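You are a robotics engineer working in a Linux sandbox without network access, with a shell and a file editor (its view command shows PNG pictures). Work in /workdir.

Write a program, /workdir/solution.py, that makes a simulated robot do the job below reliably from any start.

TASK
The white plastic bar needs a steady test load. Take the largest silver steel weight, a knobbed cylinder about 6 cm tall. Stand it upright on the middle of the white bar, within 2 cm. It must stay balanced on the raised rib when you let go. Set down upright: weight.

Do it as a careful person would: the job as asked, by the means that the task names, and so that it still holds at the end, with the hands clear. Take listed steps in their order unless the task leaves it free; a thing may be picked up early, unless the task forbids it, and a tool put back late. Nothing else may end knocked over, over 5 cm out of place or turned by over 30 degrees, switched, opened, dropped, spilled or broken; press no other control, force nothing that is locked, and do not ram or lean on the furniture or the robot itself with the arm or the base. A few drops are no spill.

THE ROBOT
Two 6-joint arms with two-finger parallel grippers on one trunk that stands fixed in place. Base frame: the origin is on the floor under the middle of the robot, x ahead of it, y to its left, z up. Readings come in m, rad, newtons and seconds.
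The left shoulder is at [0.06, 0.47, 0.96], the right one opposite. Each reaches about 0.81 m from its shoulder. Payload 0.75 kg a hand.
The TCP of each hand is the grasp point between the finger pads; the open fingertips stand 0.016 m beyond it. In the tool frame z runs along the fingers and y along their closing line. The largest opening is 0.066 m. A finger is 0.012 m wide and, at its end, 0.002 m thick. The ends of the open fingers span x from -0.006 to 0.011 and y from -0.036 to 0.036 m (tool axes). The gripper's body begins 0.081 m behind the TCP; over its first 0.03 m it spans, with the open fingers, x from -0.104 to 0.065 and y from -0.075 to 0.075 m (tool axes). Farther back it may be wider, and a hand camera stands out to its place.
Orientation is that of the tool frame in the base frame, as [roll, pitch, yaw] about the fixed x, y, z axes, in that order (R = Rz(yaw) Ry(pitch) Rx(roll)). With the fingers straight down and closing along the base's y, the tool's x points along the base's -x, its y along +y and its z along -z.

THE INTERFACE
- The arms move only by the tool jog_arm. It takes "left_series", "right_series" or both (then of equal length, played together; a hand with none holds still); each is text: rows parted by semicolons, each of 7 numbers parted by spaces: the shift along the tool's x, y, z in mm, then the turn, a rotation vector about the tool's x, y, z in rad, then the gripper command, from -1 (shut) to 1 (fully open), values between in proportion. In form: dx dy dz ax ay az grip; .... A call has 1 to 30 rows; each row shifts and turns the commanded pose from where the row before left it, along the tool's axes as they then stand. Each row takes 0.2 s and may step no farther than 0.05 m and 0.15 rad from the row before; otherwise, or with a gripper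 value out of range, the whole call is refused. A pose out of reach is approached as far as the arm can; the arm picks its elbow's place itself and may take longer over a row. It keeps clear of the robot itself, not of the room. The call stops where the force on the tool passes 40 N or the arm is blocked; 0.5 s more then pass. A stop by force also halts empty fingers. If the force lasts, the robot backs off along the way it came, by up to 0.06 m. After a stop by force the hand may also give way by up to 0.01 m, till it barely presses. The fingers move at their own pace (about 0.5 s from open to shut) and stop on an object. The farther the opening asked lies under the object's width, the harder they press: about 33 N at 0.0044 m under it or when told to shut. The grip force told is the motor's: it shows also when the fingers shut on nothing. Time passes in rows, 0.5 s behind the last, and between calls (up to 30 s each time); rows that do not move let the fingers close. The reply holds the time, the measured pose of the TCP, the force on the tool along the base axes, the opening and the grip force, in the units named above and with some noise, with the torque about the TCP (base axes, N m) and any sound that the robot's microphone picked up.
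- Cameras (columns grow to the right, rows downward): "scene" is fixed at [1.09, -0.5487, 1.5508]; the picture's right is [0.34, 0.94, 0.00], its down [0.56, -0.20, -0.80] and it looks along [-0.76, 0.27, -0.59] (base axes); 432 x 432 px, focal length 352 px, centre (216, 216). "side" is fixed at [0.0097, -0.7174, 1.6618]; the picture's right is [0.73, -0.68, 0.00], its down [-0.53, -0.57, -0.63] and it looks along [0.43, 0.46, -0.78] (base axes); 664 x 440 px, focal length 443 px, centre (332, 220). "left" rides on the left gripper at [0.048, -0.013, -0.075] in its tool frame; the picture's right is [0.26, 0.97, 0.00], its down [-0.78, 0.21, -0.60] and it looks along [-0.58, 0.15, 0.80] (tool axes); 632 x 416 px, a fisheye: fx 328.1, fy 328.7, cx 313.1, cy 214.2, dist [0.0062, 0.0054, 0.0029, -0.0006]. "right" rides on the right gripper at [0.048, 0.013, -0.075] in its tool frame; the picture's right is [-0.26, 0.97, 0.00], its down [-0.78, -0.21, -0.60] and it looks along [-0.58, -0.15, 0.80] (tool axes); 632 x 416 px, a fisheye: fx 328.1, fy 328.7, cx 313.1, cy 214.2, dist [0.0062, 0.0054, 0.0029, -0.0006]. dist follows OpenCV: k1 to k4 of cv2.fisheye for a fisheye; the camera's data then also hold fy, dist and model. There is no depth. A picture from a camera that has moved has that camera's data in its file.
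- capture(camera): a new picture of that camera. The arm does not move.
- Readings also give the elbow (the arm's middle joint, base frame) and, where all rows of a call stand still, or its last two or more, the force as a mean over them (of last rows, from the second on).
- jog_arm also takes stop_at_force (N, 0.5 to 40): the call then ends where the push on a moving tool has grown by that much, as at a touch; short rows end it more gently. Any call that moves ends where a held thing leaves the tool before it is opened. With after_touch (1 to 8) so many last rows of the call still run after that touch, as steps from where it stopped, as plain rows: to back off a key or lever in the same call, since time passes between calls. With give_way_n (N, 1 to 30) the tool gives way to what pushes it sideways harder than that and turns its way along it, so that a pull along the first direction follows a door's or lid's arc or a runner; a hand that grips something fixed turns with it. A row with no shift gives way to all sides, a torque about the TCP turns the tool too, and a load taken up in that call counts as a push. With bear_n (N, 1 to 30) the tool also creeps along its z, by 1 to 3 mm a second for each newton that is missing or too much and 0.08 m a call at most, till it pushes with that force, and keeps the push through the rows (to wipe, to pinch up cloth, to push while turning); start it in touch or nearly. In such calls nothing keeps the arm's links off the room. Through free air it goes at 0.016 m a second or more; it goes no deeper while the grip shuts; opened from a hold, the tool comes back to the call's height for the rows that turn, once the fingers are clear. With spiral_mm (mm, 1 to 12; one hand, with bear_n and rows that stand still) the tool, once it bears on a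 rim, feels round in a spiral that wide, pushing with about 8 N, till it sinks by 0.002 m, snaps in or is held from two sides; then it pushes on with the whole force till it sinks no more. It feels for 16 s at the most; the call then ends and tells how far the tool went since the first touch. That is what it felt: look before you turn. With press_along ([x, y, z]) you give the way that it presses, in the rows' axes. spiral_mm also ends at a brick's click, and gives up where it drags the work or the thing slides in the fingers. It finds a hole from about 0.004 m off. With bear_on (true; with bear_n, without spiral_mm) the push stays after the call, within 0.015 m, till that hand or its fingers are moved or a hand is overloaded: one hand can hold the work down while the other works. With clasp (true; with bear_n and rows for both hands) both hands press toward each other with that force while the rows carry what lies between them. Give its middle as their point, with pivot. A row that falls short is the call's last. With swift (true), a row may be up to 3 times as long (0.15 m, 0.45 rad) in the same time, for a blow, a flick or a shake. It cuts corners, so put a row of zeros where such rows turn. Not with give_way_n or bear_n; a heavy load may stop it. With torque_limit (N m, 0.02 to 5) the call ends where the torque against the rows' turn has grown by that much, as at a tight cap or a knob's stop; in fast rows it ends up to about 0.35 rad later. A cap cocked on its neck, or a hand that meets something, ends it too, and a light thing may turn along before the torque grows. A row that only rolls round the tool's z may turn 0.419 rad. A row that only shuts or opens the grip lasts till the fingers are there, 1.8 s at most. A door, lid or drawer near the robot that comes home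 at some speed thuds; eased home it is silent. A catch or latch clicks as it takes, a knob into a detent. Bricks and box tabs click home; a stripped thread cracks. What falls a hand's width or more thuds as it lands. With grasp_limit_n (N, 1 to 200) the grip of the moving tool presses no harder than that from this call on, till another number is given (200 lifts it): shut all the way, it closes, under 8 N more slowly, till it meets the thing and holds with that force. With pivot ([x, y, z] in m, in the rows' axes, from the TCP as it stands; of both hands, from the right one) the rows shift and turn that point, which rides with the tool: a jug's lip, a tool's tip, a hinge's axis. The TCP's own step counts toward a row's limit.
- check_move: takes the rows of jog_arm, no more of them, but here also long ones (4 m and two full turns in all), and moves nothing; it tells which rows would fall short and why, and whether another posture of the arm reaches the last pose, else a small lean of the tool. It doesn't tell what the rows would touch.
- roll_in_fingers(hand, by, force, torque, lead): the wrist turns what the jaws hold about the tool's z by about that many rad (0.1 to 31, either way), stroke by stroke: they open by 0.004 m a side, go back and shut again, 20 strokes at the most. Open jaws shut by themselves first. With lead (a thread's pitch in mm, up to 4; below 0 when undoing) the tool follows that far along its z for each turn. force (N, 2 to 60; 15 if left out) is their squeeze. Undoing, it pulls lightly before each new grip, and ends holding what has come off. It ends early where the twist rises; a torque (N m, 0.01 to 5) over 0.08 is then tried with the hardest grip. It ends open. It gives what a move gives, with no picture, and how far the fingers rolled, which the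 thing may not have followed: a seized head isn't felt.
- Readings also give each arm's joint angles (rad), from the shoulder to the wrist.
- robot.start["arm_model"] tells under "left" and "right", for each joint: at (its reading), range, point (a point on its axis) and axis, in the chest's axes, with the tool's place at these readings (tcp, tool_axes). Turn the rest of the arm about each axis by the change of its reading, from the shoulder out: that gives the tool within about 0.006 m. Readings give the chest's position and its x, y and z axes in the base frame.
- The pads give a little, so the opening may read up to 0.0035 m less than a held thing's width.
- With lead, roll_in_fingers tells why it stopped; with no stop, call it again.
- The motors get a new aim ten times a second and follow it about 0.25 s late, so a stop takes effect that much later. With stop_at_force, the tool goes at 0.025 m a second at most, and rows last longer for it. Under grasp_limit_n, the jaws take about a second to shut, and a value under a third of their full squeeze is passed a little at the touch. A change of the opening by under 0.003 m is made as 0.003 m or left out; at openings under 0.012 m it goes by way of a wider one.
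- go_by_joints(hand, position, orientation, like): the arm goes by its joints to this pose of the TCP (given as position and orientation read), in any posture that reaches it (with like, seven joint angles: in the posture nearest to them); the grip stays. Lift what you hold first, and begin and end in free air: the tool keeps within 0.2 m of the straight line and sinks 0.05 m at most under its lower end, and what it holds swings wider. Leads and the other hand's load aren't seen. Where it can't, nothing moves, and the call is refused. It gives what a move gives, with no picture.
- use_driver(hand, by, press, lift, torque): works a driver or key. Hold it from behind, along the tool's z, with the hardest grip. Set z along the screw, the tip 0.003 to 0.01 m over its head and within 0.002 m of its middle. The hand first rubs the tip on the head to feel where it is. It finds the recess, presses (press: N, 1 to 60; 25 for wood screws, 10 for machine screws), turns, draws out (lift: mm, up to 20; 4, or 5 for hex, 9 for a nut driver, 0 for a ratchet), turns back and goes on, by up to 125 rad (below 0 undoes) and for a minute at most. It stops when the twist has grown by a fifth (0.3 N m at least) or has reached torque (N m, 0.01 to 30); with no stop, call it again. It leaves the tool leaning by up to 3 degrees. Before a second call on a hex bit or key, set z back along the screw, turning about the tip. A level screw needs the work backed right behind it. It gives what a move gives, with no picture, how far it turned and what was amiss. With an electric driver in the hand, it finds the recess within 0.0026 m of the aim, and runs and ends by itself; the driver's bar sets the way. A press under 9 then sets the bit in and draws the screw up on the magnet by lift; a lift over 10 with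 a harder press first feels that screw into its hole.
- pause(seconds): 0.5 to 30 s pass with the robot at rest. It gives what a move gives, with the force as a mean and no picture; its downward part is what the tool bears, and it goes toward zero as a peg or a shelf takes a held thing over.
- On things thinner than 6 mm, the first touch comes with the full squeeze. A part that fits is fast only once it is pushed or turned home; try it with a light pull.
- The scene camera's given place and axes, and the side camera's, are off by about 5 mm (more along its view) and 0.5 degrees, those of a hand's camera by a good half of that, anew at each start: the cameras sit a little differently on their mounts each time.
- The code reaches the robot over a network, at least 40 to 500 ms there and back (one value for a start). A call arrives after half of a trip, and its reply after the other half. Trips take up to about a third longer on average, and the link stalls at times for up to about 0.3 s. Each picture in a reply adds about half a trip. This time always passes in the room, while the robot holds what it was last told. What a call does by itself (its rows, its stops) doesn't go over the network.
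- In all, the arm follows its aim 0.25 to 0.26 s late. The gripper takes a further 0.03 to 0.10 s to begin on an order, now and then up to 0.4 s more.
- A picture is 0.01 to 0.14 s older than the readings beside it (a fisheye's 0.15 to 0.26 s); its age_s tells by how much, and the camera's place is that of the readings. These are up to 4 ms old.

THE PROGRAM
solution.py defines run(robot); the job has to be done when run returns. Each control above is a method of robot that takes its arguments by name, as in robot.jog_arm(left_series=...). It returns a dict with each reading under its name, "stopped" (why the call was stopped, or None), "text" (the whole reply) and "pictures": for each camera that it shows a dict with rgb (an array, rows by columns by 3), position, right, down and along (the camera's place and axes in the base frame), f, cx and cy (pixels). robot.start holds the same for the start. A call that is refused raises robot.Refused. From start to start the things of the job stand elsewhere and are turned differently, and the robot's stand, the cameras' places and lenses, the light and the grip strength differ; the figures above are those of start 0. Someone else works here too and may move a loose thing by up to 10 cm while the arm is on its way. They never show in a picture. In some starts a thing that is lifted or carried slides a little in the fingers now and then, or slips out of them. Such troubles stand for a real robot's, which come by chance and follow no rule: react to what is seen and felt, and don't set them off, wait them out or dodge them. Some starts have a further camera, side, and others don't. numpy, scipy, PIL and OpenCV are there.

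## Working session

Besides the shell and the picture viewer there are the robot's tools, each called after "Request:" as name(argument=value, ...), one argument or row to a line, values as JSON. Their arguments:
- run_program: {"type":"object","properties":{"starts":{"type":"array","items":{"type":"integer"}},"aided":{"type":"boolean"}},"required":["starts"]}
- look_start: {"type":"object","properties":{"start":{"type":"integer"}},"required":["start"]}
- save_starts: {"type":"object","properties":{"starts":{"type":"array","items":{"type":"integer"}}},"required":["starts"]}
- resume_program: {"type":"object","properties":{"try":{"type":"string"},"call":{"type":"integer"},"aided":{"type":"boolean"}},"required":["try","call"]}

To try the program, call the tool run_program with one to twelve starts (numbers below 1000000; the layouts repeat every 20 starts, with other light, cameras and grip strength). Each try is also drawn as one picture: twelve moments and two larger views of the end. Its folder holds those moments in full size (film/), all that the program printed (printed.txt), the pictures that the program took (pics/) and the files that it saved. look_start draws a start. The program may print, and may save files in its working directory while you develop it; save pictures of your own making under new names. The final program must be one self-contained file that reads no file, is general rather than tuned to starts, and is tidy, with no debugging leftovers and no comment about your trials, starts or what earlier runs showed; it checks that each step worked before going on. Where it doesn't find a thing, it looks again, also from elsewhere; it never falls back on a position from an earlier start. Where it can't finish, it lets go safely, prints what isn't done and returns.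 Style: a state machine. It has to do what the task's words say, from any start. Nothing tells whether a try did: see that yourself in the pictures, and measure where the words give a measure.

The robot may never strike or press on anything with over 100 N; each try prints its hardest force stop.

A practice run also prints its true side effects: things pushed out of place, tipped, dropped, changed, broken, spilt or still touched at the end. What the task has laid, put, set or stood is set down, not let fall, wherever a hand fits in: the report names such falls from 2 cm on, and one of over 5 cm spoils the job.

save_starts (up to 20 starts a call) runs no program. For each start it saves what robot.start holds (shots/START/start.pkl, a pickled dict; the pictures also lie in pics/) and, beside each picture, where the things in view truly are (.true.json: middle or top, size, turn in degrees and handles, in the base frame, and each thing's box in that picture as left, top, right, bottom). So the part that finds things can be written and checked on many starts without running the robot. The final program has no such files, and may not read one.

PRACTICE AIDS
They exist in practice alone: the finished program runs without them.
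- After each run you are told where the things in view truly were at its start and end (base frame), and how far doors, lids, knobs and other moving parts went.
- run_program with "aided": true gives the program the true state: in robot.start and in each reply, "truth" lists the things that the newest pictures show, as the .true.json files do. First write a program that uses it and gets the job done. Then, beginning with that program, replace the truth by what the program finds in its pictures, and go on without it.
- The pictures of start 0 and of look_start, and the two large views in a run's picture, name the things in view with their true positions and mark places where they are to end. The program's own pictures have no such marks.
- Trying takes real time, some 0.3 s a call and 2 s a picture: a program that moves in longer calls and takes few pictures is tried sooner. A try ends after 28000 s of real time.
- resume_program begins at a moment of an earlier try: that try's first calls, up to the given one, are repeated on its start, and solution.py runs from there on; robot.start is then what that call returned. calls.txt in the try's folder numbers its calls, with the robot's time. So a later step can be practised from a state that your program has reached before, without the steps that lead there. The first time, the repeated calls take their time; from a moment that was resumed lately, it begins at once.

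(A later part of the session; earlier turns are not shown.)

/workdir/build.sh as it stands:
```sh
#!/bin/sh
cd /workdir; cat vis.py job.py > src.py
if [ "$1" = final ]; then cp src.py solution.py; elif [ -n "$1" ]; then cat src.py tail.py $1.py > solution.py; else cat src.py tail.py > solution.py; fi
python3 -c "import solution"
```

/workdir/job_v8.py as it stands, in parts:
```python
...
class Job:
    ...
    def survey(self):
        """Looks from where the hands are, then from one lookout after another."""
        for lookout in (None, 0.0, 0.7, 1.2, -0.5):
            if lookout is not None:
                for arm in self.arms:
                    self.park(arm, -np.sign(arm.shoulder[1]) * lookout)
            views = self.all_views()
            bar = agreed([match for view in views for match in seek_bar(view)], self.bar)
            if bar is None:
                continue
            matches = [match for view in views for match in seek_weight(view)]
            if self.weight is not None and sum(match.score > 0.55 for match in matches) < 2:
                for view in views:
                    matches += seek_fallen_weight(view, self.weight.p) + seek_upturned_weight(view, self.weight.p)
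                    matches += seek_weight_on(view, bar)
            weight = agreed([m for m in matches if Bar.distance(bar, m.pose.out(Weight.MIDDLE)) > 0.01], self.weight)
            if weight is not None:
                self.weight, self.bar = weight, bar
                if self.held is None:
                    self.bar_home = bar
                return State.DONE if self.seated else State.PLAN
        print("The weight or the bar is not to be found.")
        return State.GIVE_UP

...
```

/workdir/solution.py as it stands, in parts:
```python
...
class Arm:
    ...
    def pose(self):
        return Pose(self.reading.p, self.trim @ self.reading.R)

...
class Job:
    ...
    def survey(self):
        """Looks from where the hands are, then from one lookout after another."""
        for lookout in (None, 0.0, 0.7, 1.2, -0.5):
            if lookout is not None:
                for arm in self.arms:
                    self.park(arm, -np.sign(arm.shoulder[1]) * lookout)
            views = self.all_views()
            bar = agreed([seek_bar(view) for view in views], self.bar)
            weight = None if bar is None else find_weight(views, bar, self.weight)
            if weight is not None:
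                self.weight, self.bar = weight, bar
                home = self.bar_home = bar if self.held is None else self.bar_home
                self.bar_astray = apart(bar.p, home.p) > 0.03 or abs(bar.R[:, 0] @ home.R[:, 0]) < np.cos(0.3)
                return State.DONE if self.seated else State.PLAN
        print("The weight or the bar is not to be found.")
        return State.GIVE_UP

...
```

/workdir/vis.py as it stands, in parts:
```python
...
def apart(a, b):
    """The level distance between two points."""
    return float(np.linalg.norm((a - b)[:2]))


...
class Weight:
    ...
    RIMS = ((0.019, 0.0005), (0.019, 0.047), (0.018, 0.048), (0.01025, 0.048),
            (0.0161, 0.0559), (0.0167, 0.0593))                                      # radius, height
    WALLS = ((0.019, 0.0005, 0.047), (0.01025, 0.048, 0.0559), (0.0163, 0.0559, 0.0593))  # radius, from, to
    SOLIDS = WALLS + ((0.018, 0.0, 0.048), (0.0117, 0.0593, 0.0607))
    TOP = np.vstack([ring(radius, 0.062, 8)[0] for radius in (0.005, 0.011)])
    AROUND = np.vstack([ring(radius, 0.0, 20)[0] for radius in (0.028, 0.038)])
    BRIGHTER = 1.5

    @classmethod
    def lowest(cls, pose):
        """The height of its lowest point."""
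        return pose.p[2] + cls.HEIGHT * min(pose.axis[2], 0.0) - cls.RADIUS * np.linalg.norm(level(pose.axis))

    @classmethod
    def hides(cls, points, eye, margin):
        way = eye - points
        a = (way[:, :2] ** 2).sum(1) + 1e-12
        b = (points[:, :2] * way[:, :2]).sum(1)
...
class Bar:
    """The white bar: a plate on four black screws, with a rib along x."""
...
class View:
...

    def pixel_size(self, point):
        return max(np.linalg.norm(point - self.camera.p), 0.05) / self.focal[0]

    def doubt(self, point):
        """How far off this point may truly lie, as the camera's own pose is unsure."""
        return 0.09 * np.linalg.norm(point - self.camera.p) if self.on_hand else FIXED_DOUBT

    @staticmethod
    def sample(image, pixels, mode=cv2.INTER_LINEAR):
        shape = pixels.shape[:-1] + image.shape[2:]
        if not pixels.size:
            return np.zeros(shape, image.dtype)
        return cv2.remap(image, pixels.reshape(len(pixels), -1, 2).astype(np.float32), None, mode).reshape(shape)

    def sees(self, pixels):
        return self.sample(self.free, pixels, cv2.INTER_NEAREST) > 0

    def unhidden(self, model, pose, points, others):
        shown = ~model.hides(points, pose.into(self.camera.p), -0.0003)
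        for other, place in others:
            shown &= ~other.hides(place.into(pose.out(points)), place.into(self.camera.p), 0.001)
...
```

Request:
run_program(
  starts=[531,522,528,533,537,539],
  aided=true,
)

```text
start 531: the program ran to its end; ended at 189 s after 104 calls; force stops 0; side effects: none; picture: runs/035_start531/film.png
truly, at the start (base frame, m): 500 g test weight middle [0.53, -0.07, 0.831], turned -90.0 degrees; white bar middle [0.55, 0.13, 0.818], turned -90.0 degrees; log button middle [0.637, -0.285, 0.852], slid to -0.0 (shut 0.0, open 0.004); meter switch middle [0.663, -0.217, 0.857], turned to 60.0 degrees (shut 0.0, open 60.0); tare button middle [0.675, -0.263, 0.852], slid to -0.0 (shut 0.0, open 0.004); clear button middle [0.675, -0.307, 0.852], slid to -0.0 (shut 0.0, open 0.004); unit dial middle [0.663, -0.353, 0.857], turned to -40.0 degrees (shut -40.0, open 40.0)
truly, at the end (base frame, m): 500 g test weight middle [0.55, 0.134, 0.868], turned -66.0 degrees; white bar middle [0.55, 0.13, 0.818], turned -90.0 degrees; go button middle [0.642, 0.487, 0.856], slid to -0.0 (shut 0.0, open 0.004); home button middle [0.642, 0.447, 0.856], slid to -0.0 (shut 0.0, open 0.004); sweep button middle [0.642, 0.407, 0.856], slid to -0.0 (shut 0.0, open 0.004); minus jog button middle [0.642, 0.363, 0.856], slid to -0.0 (shut 0.0, open 0.004); plus jog button middle [0.642, 0.323, 0.856], slid to -0.0 (shut 0.0, open 0.004); 50 g test weight middle [0.64, -0.491, 0.822], turned -90.0 degrees; 100 g test weight middle [0.64, -0.525, 0.826], turned -90.0 degrees; 20 g test weight middle [0.64, -0.463, 0.819], turned -90.0 degrees; drive switch middle [0.689, 0.483, 0.861], turned to 60.0 degrees (shut 0.0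, open 60.0); 200 g test weight middle [0.64, -0.565, 0.831], turned -90.0 degrees; speed dial middle [0.689, 0.423, 0.861], turned to 40.0 degrees (shut -40.0, open 40.0); unit dial middle [0.663, -0.353, 0.857], turned to -40.0 degrees (shut -40.0, open 40.0); weight block middle [0.64, -0.519, 0.808], turned -90.0 degrees; stop knob middle [0.693, 0.299, 0.879], slid to 0.0 (shut 0.0, open 0.008)
truly, parts that move: log button slides from 0 (shut) to 4 (open) mm: -0 at the start, -0 to -0 on the way, -0 at the end; meter switch turns from 0 (shut) to 60 (open) degrees: 60 at the start, 60 to 60 on the way, 60 at the end; tare button slides from 0 (shut) to 4 (open) mm: -0 at the start, -0 to -0 on the way, -0 at the end; clear button slides from 0 (shut) to 4 (open) mm: -0 at the start, -0 to -0 on the way, -0 at the end; unit dial turns from -40 (shut) to 40 (open) degrees: -40 at the start, -40 to -40 on the way, -40 at the end; go button slides from 0 (shut) to 4 (open) mm: -0 at the start, -0 to -0 on the way, -0 at the end; home button slides from 0 (shut) to 4 (open) mm: -0 at the start, -0 to -0 on the way, -0 at the end; sweep button slides from 0 (shut) to 4 (open) mm: -0 at the start, -0 to -0 on the way, -0 at the end
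The weight stands on the middle of the rib.
survey plan(r50/-12 relay) approach grasp carry recover put_back set_aside plan(l50/-12) approach recover survey plan(l50/-12) approach grasp carry align lower release check

start 522: the program ran to its end; ended at 209 s after 136 calls; force stops 0; side effects: none; picture: runs/035_start522/film.png
truly, at the start (base frame, m): 500 g test weight middle [0.43, -0.12, 0.831], turned -90.0 degrees; white bar middle [0.45, 0.08, 0.818], turned -90.0 degrees; meter switch middle [0.563, -0.267, 0.857], turned to 60.0 degrees (shut 0.0, open 60.0); log button middle [0.537, -0.335, 0.852], slid to -0.0 (shut 0.0, open 0.004); tare button middle [0.575, -0.313, 0.852], slid to -0.0 (shut 0.0, open 0.004); plus jog button middle [0.542, 0.273, 0.856], slid to -0.0 (shut 0.0, open 0.004); clear button middle [0.575, -0.357, 0.852], slid to -0.0 (shut 0.0, open 0.004); stop knob middle [0.593, 0.249, 0.879], slid to 0.0 (shut 0.0, open 0.008); minus jog button middle [0.542, 0.313, 0.856], slid to -0.0 (shut 0.0, open 0.004); rubber tip middle [0.695, -0.175, 0.937], turned -90.0 degrees; sweep button middle [0.542, 0.357, 0.856], slid to -0.0 (shut 0.0, open 0.004); touch probe middle [0.695, -0.175, 0.872], turned -90.0 degrees; home button middle [0.542, 0.397, 0.856], slid to -0.0 (shut 0.0, open 0.004); angle dial middle [0.631, 0.307, 0.861], turned to 120.0 degrees (shut -120.0, open 120.0); probe stand middle [0.695, -0.175, 0.827], turned -90.0 degrees; speed dial middle [0.589, 0.373, 0.861], turned to 40.0 degrees (shut -40.0, open 40.0)
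truly, at the end (base frame, m): 500 g test weight middle [0.449, 0.082, 0.868], turned -64.0 degrees; white bar middle [0.45, 0.08, 0.818], turned -90.0 degrees; go button middle [0.542, 0.437, 0.856], slid to -0.0 (shut 0.0, open 0.004); home button middle [0.542, 0.397, 0.856], slid to -0.0 (shut 0.0, open 0.004); sweep button middle [0.542, 0.357, 0.856], slid to -0.0 (shut 0.0, open 0.004); unit dial middle [0.563, -0.403, 0.857], turned to -40.0 degrees (shut -40.0, open 40.0); drive switch middle [0.589, 0.433, 0.861], turned to 60.0 degrees (shut 0.0, open 60.0); minus jog button middle [0.542, 0.313, 0.856], slid to -0.0 (shut 0.0, open 0.004); 20 g test weight middle [0.54, -0.513, 0.819], turned -90.0 degrees; speed dial middle [0.589, 0.373, 0.861], turned to 40.0 degrees (shut -40.0, open 40.0); 50 g test weight middle [0.54, -0.541, 0.822], turned -90.0 degrees; 100 g test weight middle [0.54, -0.575, 0.826], turned -90.0 degrees; clear button middle [0.575, -0.357, 0.852], slid to -0.0 (shut 0.0, open 0.004); thin bar middle [0.55, 0.585, 0.818], turned -87.0 degrees; plus jog button middle [0.542, 0.273, 0.856], slid to -0.0 (shut 0.0, open 0.004); 200 g test weight middle [0.54, -0.615, 0.831], turned -90.0 degrees
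truly, parts that move: meter switch turns from 0 (shut) to 60 (open) degrees: 60 at the start, 60 to 60 on the way, 60 at the end; log button slides from 0 (shut) to 4 (open) mm: -0 at the start, -0 to -0 on the way, -0 at the end; tare button slides from 0 (shut) to 4 (open) mm: -0 at the start, -0 to -0 on the way, -0 at the end; plus jog button slides from 0 (shut) to 4 (open) mm: -0 at the start, -0 to -0 on the way, -0 at the end; clear button slides from 0 (shut) to 4 (open) mm: -0 at the start, -0 to -0 on the way, -0 at the end; stop knob slides from 0 (shut) to 8 (open) mm: 0 at the start, 0 to 0 on the way, 0 at the end; minus jog button slides from 0 (shut) to 4 (open) mm: -0 at the start, -0 to -0 on the way, -0 at the end; sweep button slides from 0 (shut) to 4 (open) mm: -0 at the start, -0 to -0 on the way, -0 at the end
The weight stands on the middle of the rib.
survey plan(r35/0 relay) approach recover survey plan(r30/0 relay) approach grasp carry recover put_back set_aside plan(r35/-12 relay) approach grasp carry set_aside plan(l35/0) approach grasp carry align lower release check

start 528: the program ran to its end; ended at 162 s after 93 calls; force stops 0; side effects: none; picture: runs/035_start528/film.png
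truly, at the start (base frame, m): 500 g test weight middle [0.48, -0.07, 0.831], turned -90.0 degrees; white bar middle [0.5, 0.13, 0.818], turned -90.0 degrees; meter switch middle [0.613, -0.217, 0.857], turned to 60.0 degrees (shut 0.0, open 60.0); log button middle [0.587, -0.285, 0.852], slid to -0.0 (shut 0.0, open 0.004); plus jog button middle [0.592, 0.323, 0.856], slid to -0.0 (shut 0.0, open 0.004); tare button middle [0.625, -0.263, 0.852], slid to -0.0 (shut 0.0, open 0.004); stop knob middle [0.643, 0.299, 0.879], slid to 0.0 (shut 0.0, open 0.008); minus jog button middle [0.592, 0.363, 0.856], slid to -0.0 (shut 0.0, open 0.004); clear button middle [0.625, -0.307, 0.852], slid to -0.0 (shut 0.0, open 0.004); sweep button middle [0.592, 0.407, 0.856], slid to -0.0 (shut 0.0, open 0.004); rubber tip middle [0.745, -0.125, 0.937], turned -90.0 degrees; home button middle [0.592, 0.447, 0.856], slid to -0.0 (shut 0.0, open 0.004); touch probe middle [0.745, -0.125, 0.872], turned -90.0 degrees; angle dial middle [0.681, 0.357, 0.861], turned to 120.0 degrees (shut -120.0, open 120.0); speed dial middle [0.639, 0.423, 0.861], turned to 40.0 degrees (shut -40.0, open 40.0)
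truly, at the end (base frame, m): 500 g test weight middle [0.5, 0.132, 0.868], turned -67.0 degrees; white bar middle [0.5, 0.13, 0.818], turned -90.0 degrees; go button middle [0.592, 0.487, 0.856], slid to -0.0 (shut 0.0, open 0.004); home button middle [0.592, 0.447, 0.856], slid to -0.0 (shut 0.0, open 0.004); sweep button middle [0.592, 0.407, 0.856], slid to -0.0 (shut 0.0, open 0.004); minus jog button middle [0.592, 0.363, 0.856], slid to -0.0 (shut 0.0, open 0.004); 50 g test weight middle [0.59, -0.491, 0.822], turned -90.0 degrees; 100 g test weight middle [0.59, -0.525, 0.826], turned -90.0 degrees; drive switch middle [0.639, 0.483, 0.861], turned to 60.0 degrees (shut 0.0, open 60.0); 20 g test weight middle [0.59, -0.463, 0.819], turned -90.0 degrees; plus jog button middle [0.592, 0.323, 0.856], slid to -0.0 (shut 0.0, open 0.004); speed dial middle [0.639, 0.423, 0.861], turned to 40.0 degrees (shut -40.0, open 40.0); 200 g test weight middle [0.59, -0.565, 0.831], turned -90.0 degrees; unit dial middle [0.613, -0.353, 0.857], turned to -40.0 degrees (shut -40.0, open 40.0); weight block middle [0.59, -0.519, 0.808], turned -90.0 degrees; log button middle [0.587, -0.285, 0.852], slid to -0.0 (shut 0.0, open 0.004)
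truly, parts that move: meter switch turns from 0 (shut) to 60 (open) degrees: 60 at the start, 60 to 60 on the way, 60 at the end; log button slides from 0 (shut) to 4 (open) mm: -0 at the start, -0 to -0 on the way, -0 at the end; plus jog button slides from 0 (shut) to 4 (open) mm: -0 at the start, -0 to -0 on the way, -0 at the end; tare button slides from 0 (shut) to 4 (open) mm: -0 at the start, -0 to -0 on the way, -0 at the end; stop knob slides from 0 (shut) to 8 (open) mm: 0 at the start, 0 to 0 on the way, 0 at the end; minus jog button slides from 0 (shut) to 4 (open) mm: -0 at the start, -0 to -0 on the way, -0 at the end; clear button slides from 0 (shut) to 4 (open) mm: -0 at the start, -0 to -0 on the way, -0 at the end; sweep button slides from 0 (shut) to 4 (open) mm: -0 at the start, -0 to -0 on the way, -0 at the end
The weight stands on the middle of the rib.
survey plan(r50/-12 relay) approach grasp carry set_aside plan(l50/-12) approach grasp carry align lower release check

start 533: the program ran to its end; ended at 184 s after 112 calls; force stops 0; side effects: none; picture: runs/035_start533/film.png
truly, at the start (base frame, m): 500 g test weight middle [0.48, -0.07, 0.831], turned -90.0 degrees; white bar middle [0.5, 0.13, 0.818], turned -90.0 degrees; 200 g test weight middle [0.59, -0.565, 0.831], turned -90.0 degrees; 100 g test weight middle [0.59, -0.525, 0.826], turned -90.0 degrees; weight block middle [0.59, -0.519, 0.808], turned -90.0 degrees; 50 g test weight middle [0.59, -0.491, 0.822], turned -90.0 degrees; plus jog button middle [0.592, 0.323, 0.856], slid to -0.0 (shut 0.0, open 0.004); 20 g test weight middle [0.59, -0.463, 0.819], turned -90.0 degrees; self-inking stamp middle [0.7, -0.695, 0.832], turned -90.0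 degrees; stop knob middle [0.643, 0.299, 0.879], slid to 0.0 (shut 0.0, open 0.008); minus jog button middle [0.592, 0.363, 0.856], slid to -0.0 (shut 0.0, open 0.004)
truly, at the end (base frame, m): 500 g test weight middle [0.501, 0.131, 0.868], turned -62.0 degrees; white bar middle [0.5, 0.13, 0.818], turned -90.0 degrees; minus jog button middle [0.592, 0.363, 0.856], slid to -0.0 (shut 0.0, open 0.004); plus jog button middle [0.592, 0.323, 0.856], slid to -0.0 (shut 0.0, open 0.004); speed dial middle [0.639, 0.423, 0.861], turned to 40.0 degrees (shut -40.0, open 40.0); 50 g test weight middle [0.59, -0.491, 0.822], turned -90.0 degrees; 100 g test weight middle [0.59, -0.525, 0.826], turned -90.0 degrees; 20 g test weight middle [0.59, -0.463, 0.819], turned -90.0 degrees; 200 g test weight middle [0.59, -0.565, 0.831], turned -90.0 degrees; unit dial middle [0.613, -0.353, 0.857], turned to -40.0 degrees (shut -40.0, open 40.0); weight block middle [0.59, -0.519, 0.808], turned -90.0 degrees; stop knob middle [0.643, 0.299, 0.879], slid to 0.0 (shut 0.0, open 0.008); log button middle [0.587, -0.285, 0.852], slid to -0.0 (shut 0.0, open 0.004); clear button middle [0.625, -0.307, 0.852], slid to -0.0 (shut 0.0, open 0.004); angle dial middle [0.681, 0.357, 0.861], turned to 120.0 degrees (shut -120.0, open 120.0); tare button middle [0.625, -0.263, 0.852], slid to -0.0 (shut 0.0, open 0.004)
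truly, parts that move: plus jog button slides from 0 (shut) to 4 (open) mm: -0 at the start, -0 to -0 on the way, -0 at the end; stop knob slides from 0 (shut) to 8 (open) mm: 0 at the start, 0 to 0 on the way, 0 at the end; minus jog button slides from 0 (shut) to 4 (open) mm: -0 at the start, -0 to -0 on the way, -0 at the end; sweep button slides from 0 (shut) to 4 (open) mm: -0 at the start, -0 to -0 on the way, -0 at the end; speed dial turns from -40 (shut) to 40 (open) degrees: 40 at the start, 40 to 40 on the way, 40 at the end; angle dial turns from -120 (shut) to 120 (open) degrees: 120 at the start, 120 to 120 on the way, 120 at the end; log button slides from 0 (shut) to 4 (open) mm: -0 at the start, -0 to -0 on the way, -0 at the end; meter switch turns from 0 (shut) to 60 (open) degrees: 60 at the start, 60 to 60 on the way, 60 at the end
The weight stands on the middle of the rib.
survey plan(r50/-12 relay) approach recover survey plan(r50/-12 relay) approach grasp carry set_aside plan(l40/0) approach grasp carry align lower release check

start 537: the program ran to its end; ended at 151 s after 92 calls; force stops 0; side effects: none; picture: runs/035_start537/film.png
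truly, at the start (base frame, m): 500 g test weight middle [0.43, -0.12, 0.831], turned -90.0 degrees; white bar middle [0.45, 0.08, 0.818], turned -90.0 degrees; plus jog button middle [0.542, 0.273, 0.856], slid to -0.0 (shut 0.0, open 0.004); stop knob middle [0.593, 0.249, 0.879], slid to 0.0 (shut 0.0, open 0.008); minus jog button middle [0.542, 0.313, 0.856], slid to -0.0 (shut 0.0, open 0.004); meter switch middle [0.563, -0.267, 0.857], turned to 60.0 degrees (shut 0.0, open 60.0); log button middle [0.537, -0.335, 0.852], slid to -0.0 (shut 0.0, open 0.004); angle dial middle [0.631, 0.307, 0.861], turned to 120.0 degrees (shut -120.0, open 120.0); tare button middle [0.575, -0.313, 0.852], slid to -0.0 (shut 0.0, open 0.004); turntable middle [0.704, 0.0, 0.909], turned to 90.0 degrees (shut 0.0, open 90.0); force plate middle [0.722, 0.0, 0.937], slid to -0.0 (shut 0.0, open 0.0); go button middle [0.542, 0.437, 0.856], slid to -0.0 (shut 0.0, open 0.004); clear button middle [0.575, -0.357, 0.852], slid to -0.0 (shut 0.0, open 0.004); unit dial middle [0.563, -0.403, 0.857], turned to -40.0 degrees (shut -40.0, open 40.0); rubber tip middle [0.695, -0.175, 0.937], turned -90.0 degrees
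truly, at the end (base frame, m): 500 g test weight middle [0.449, 0.082, 0.868], turned -62.0 degrees; white bar middle [0.45, 0.08, 0.818], turned -90.0 degrees; unit dial middle [0.563, -0.403, 0.857], turned to -40.0 degrees (shut -40.0, open 40.0); 20 g test weight middle [0.54, -0.513, 0.819], turned -90.0 degrees; minus jog button middle [0.542, 0.313, 0.856], slid to -0.0 (shut 0.0, open 0.004); speed dial middle [0.589, 0.373, 0.861], turned to 40.0 degrees (shut -40.0, open 40.0); 50 g test weight middle [0.54, -0.541, 0.822], turned -90.0 degrees; 100 g test weight middle [0.54, -0.575, 0.826], turned -90.0 degrees; clear button middle [0.575, -0.357, 0.852], slid to -0.0 (shut 0.0, open 0.004); 200 g test weight middle [0.54, -0.615, 0.831], turned -90.0 degrees; weight block middle [0.54, -0.569, 0.808], turned -90.0 degrees; plus jog button middle [0.542, 0.273, 0.856], slid to -0.0 (shut 0.0, open 0.004); stop knob middle [0.593, 0.249, 0.879], slid to 0.0 (shut 0.0, open 0.008); angle dial middle [0.631, 0.307, 0.861], turned to 120.0 degrees (shut -120.0, open 120.0); test log card middle [0.645, -0.6, 0.8], turned -86.0 degrees
truly, parts that move: plus jog button slides from 0 (shut) to 4 (open) mm: -0 at the start, -0 to -0 on the way, -0 at the end; stop knob slides from 0 (shut) to 8 (open) mm: 0 at the start, 0 to 0 on the way, 0 at the end; minus jog button slides from 0 (shut) to 4 (open) mm: -0 at the start, -0 to -0 on the way, -0 at the end; meter switch turns from 0 (shut) to 60 (open) degrees: 60 at the start, 60 to 60 on the way, 60 at the end; log button slides from 0 (shut) to 4 (open) mm: -0 at the start, -0 to -0 on the way, -0 at the end; angle dial turns from -120 (shut) to 120 (open) degrees: 120 at the start, 120 to 120 on the way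, 120 at the end; tare button slides from 0 (shut) to 4 (open) mm: -0 at the start, -0 to -0 on the way, -0 at the end; turntable turns from 0 (shut) to 90 (open) degrees: 90 at the start, 90 to 90 on the way, 90 at the end
The weight stands on the middle of the rib.
survey plan(r30/0 relay) approach grasp carry set_aside plan(l50/12) approach grasp carry align lower release check

start 539: the program ran to its end; ended at 243 s after 142 calls; force stops 0; side effects: none; picture: runs/035_start539/film.png
truly, at the start (base frame, m): 500 g test weight middle [0.43, -0.12, 0.831], turned -90.0 degrees; white bar middle [0.45, 0.08, 0.818], turned -90.0 degrees; meter switch middle [0.563, -0.267, 0.857], turned to 60.0 degrees (shut 0.0, open 60.0); log button middle [0.537, -0.335, 0.852], slid to -0.0 (shut 0.0, open 0.004); plus jog button middle [0.542, 0.273, 0.856], slid to -0.0 (shut 0.0, open 0.004); tare button middle [0.575, -0.313, 0.852], slid to -0.0 (shut 0.0, open 0.004); stop knob middle [0.593, 0.249, 0.879], slid to 0.0 (shut 0.0, open 0.008); clear button middle [0.575, -0.357, 0.852], slid to -0.0 (shut 0.0, open 0.004); unit dial middle [0.563, -0.403, 0.857], turned to -40.0 degrees (shut -40.0, open 40.0); rubber tip middle [0.695, -0.175, 0.937], turned -90.0 degrees; touch probe middle [0.695, -0.175, 0.872], turned -90.0 degrees; angle dial middle [0.631, 0.307, 0.861], turned to 120.0 degrees (shut -120.0, open 120.0); home button middle [0.542, 0.397, 0.856], slid to -0.0 (shut 0.0, open 0.004); turntable middle [0.704, 0.0, 0.909], turned to 90.0 degrees (shut 0.0, open 90.0); force plate middle [0.722, 0.0, 0.937], slid to -0.0 (shut 0.0, open 0.0); probe stand middle [0.695, -0.175, 0.827], turned -90.0 degrees
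truly, at the end (base frame, m): 500 g test weight middle [0.45, 0.082, 0.868], turned -71.0 degrees; white bar middle [0.45, 0.08, 0.818], turned -90.0 degrees; unit dial middle [0.563, -0.403, 0.857], turned to -40.0 degrees (shut -40.0, open 40.0); log button middle [0.537, -0.335, 0.852], slid to -0.0 (shut 0.0, open 0.004); 20 g test weight middle [0.54, -0.513, 0.819], turned -90.0 degrees; 50 g test weight middle [0.54, -0.541, 0.822], turned -90.0 degrees; 100 g test weight middle [0.54, -0.575, 0.826], turned -90.0 degrees; clear button middle [0.575, -0.357, 0.852], slid to -0.0 (shut 0.0, open 0.004); 200 g test weight middle [0.54, -0.615, 0.831], turned -90.0 degrees; weight block middle [0.54, -0.569, 0.808], turned -90.0 degrees; tare button middle [0.575, -0.313, 0.852], slid to -0.0 (shut 0.0, open 0.004); meter switch middle [0.563, -0.267, 0.857], turned to 60.0 degrees (shut 0.0, open 60.0); stop knob middle [0.593, 0.249, 0.879], slid to 0.0 (shut 0.0, open 0.008); test log card middle [0.645, -0.6, 0.8], turned -86.0 degrees
truly, parts that move: meter switch turns from 0 (shut) to 60 (open) degrees: 60 at the start, 60 to 60 on the way, 60 at the end; log button slides from 0 (shut) to 4 (open) mm: -0 at the start, -0 to -0 on the way, -0 at the end; plus jog button slides from 0 (shut) to 4 (open) mm: -0 at the start, -0 to -0 on the way, -0 at the end; tare button slides from 0 (shut) to 4 (open) mm: -0 at the start, -0 to -0 on the way, -0 at the end; stop knob slides from 0 (shut) to 8 (open) mm: 0 at the start, 0 to 0 on the way, 0 at the end; clear button slides from 0 (shut) to 4 (open) mm: -0 at the start, -0 to -0 on the way, -0 at the end; unit dial turns from -40 (shut) to 40 (open) degrees: -40 at the start, -40 to -40 on the way, -40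 at the end; angle dial turns from -120 (shut) to 120 (open) degrees: 120 at the start, 120 to 120 on the way, 120 at the end
The weight stands on the middle of the rib.
survey plan(r30/0 relay) approach recover survey plan(r30/-12 relay) approach grasp carry recover put_back set_aside plan(r30/-12 relay) approach grasp carry set_aside plan(l50/-12) approach grasp carry align lower release check
```

```bash
cd /workdir && python3 - <<'E'
v=open('vis.py').read(); j=open('job.py').read()
def rep(s,a,b):
    assert s.count(a)==1,(s.count(a),a); return s.replace(a,b)
j=rep(j,'''                home = self.bar_home = bar if self.held is None else self.bar_home
                self.bar_astray = apart(bar.p, home.p) > 0.03 or abs(bar.R[:, 0] @ home.R[:, 0]) < np.cos(0.3)
''','''                if self.held is None:
                    self.bar_home = bar
                self.bar_astray = Bar.is_astray(bar, self.bar_home)
''')
v=rep(v,'''    @classmethod
    def distance(cls, pose, points):''','''    @staticmethod
    def is_astray(pose, home):
        return apart(pose.p, home.p) > 0.03 or abs(pose.R[:, 0] @ home.R[:, 0]) < np.cos(0.3)

    @classmethod
    def distance(cls, pose, points):''')
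open('vis.py','w').write(v); open('job.py','w').write(j)
E
./build.sh final; awk 'length>120' solution.py; grep -n " $" solution.py; python3 - <<'E'
import ast,re,collections
src=open('/workdir/solution.py').read(); t=ast.parse(src)
names=collections.Counter(re.findall(r'[A-Za-z_]\w*',re.sub(r'#.*','',src)))
defs=set()
for n in ast.walk(t):
    if isinstance(n,(ast.FunctionDef,ast.ClassDef)): defs.add(n.name)
    if isinstance(n,ast.Name) and isinstance(n.ctx,ast.Store): defs.add(n.id)
    if isinstance(n,ast.Attribute) and isinstance(n.ctx,ast.Store): defs.add(n.attr)
    if isinstance(n,ast.alias): defs.add(n.asname or n.name)
print('once:',[d for d in defs if names[d]<2])
# unused locals / arguments
for f in ast.walk(t):
    if isinstance(f,ast.FunctionDef):
        st={n.id for n in ast.walk(f) if isinstance(n,ast.Name) and isinstance(n.ctx,ast.Store)}|{a.arg for a in f.args.args}
        ld={n.id for n in ast.walk(f) if isinstance(n,ast.Name) and isinstance(n.ctx,ast.Load)}
        u=st-ld-{'_','self','cls'}
        if u: print(f.name,u)
# attributes stored but never read
S={n.attr for n in ast.walk(t) if isinstance(n,ast.Attribute) and isinstance(n.ctx,ast.Store)}
L={n.attr for n in ast.walk(t) if isinstance(n,ast.Attribute) and isinstance(n.ctx,ast.Load)}
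print('never read',S-L)
E
grep -n -i "truth\|open(\|pickle\|trial\|start [0-9]\|debug" solution.py; grep -n "print(" solution.py; wc -l solution.py; md5sum solution.py
```

```text
once: ['release', 'fetch_bar', 'turn_up', '__matmul__', 'align', 'check', 'approach', 'recover', 'plan']
edges {'eye'}
never read set()
1104:                print(f"Tried too often to {state.value}.")
1109:                print(f"Hindered while trying to {state.value}: {reason}")
1122:        print("The weight stands on the middle of the rib." if done else "Not done: the weight is not on the rib.")
1124:            print("The bar was last seen away from where it first lay.")
1251:        print("The weight or the bar is not to be found.")
1271:            print("No way to move the weight shows from here; looking again.")
1467 solution.py
fd55e1a42542cb374146a40d2840341c  solution.py
```

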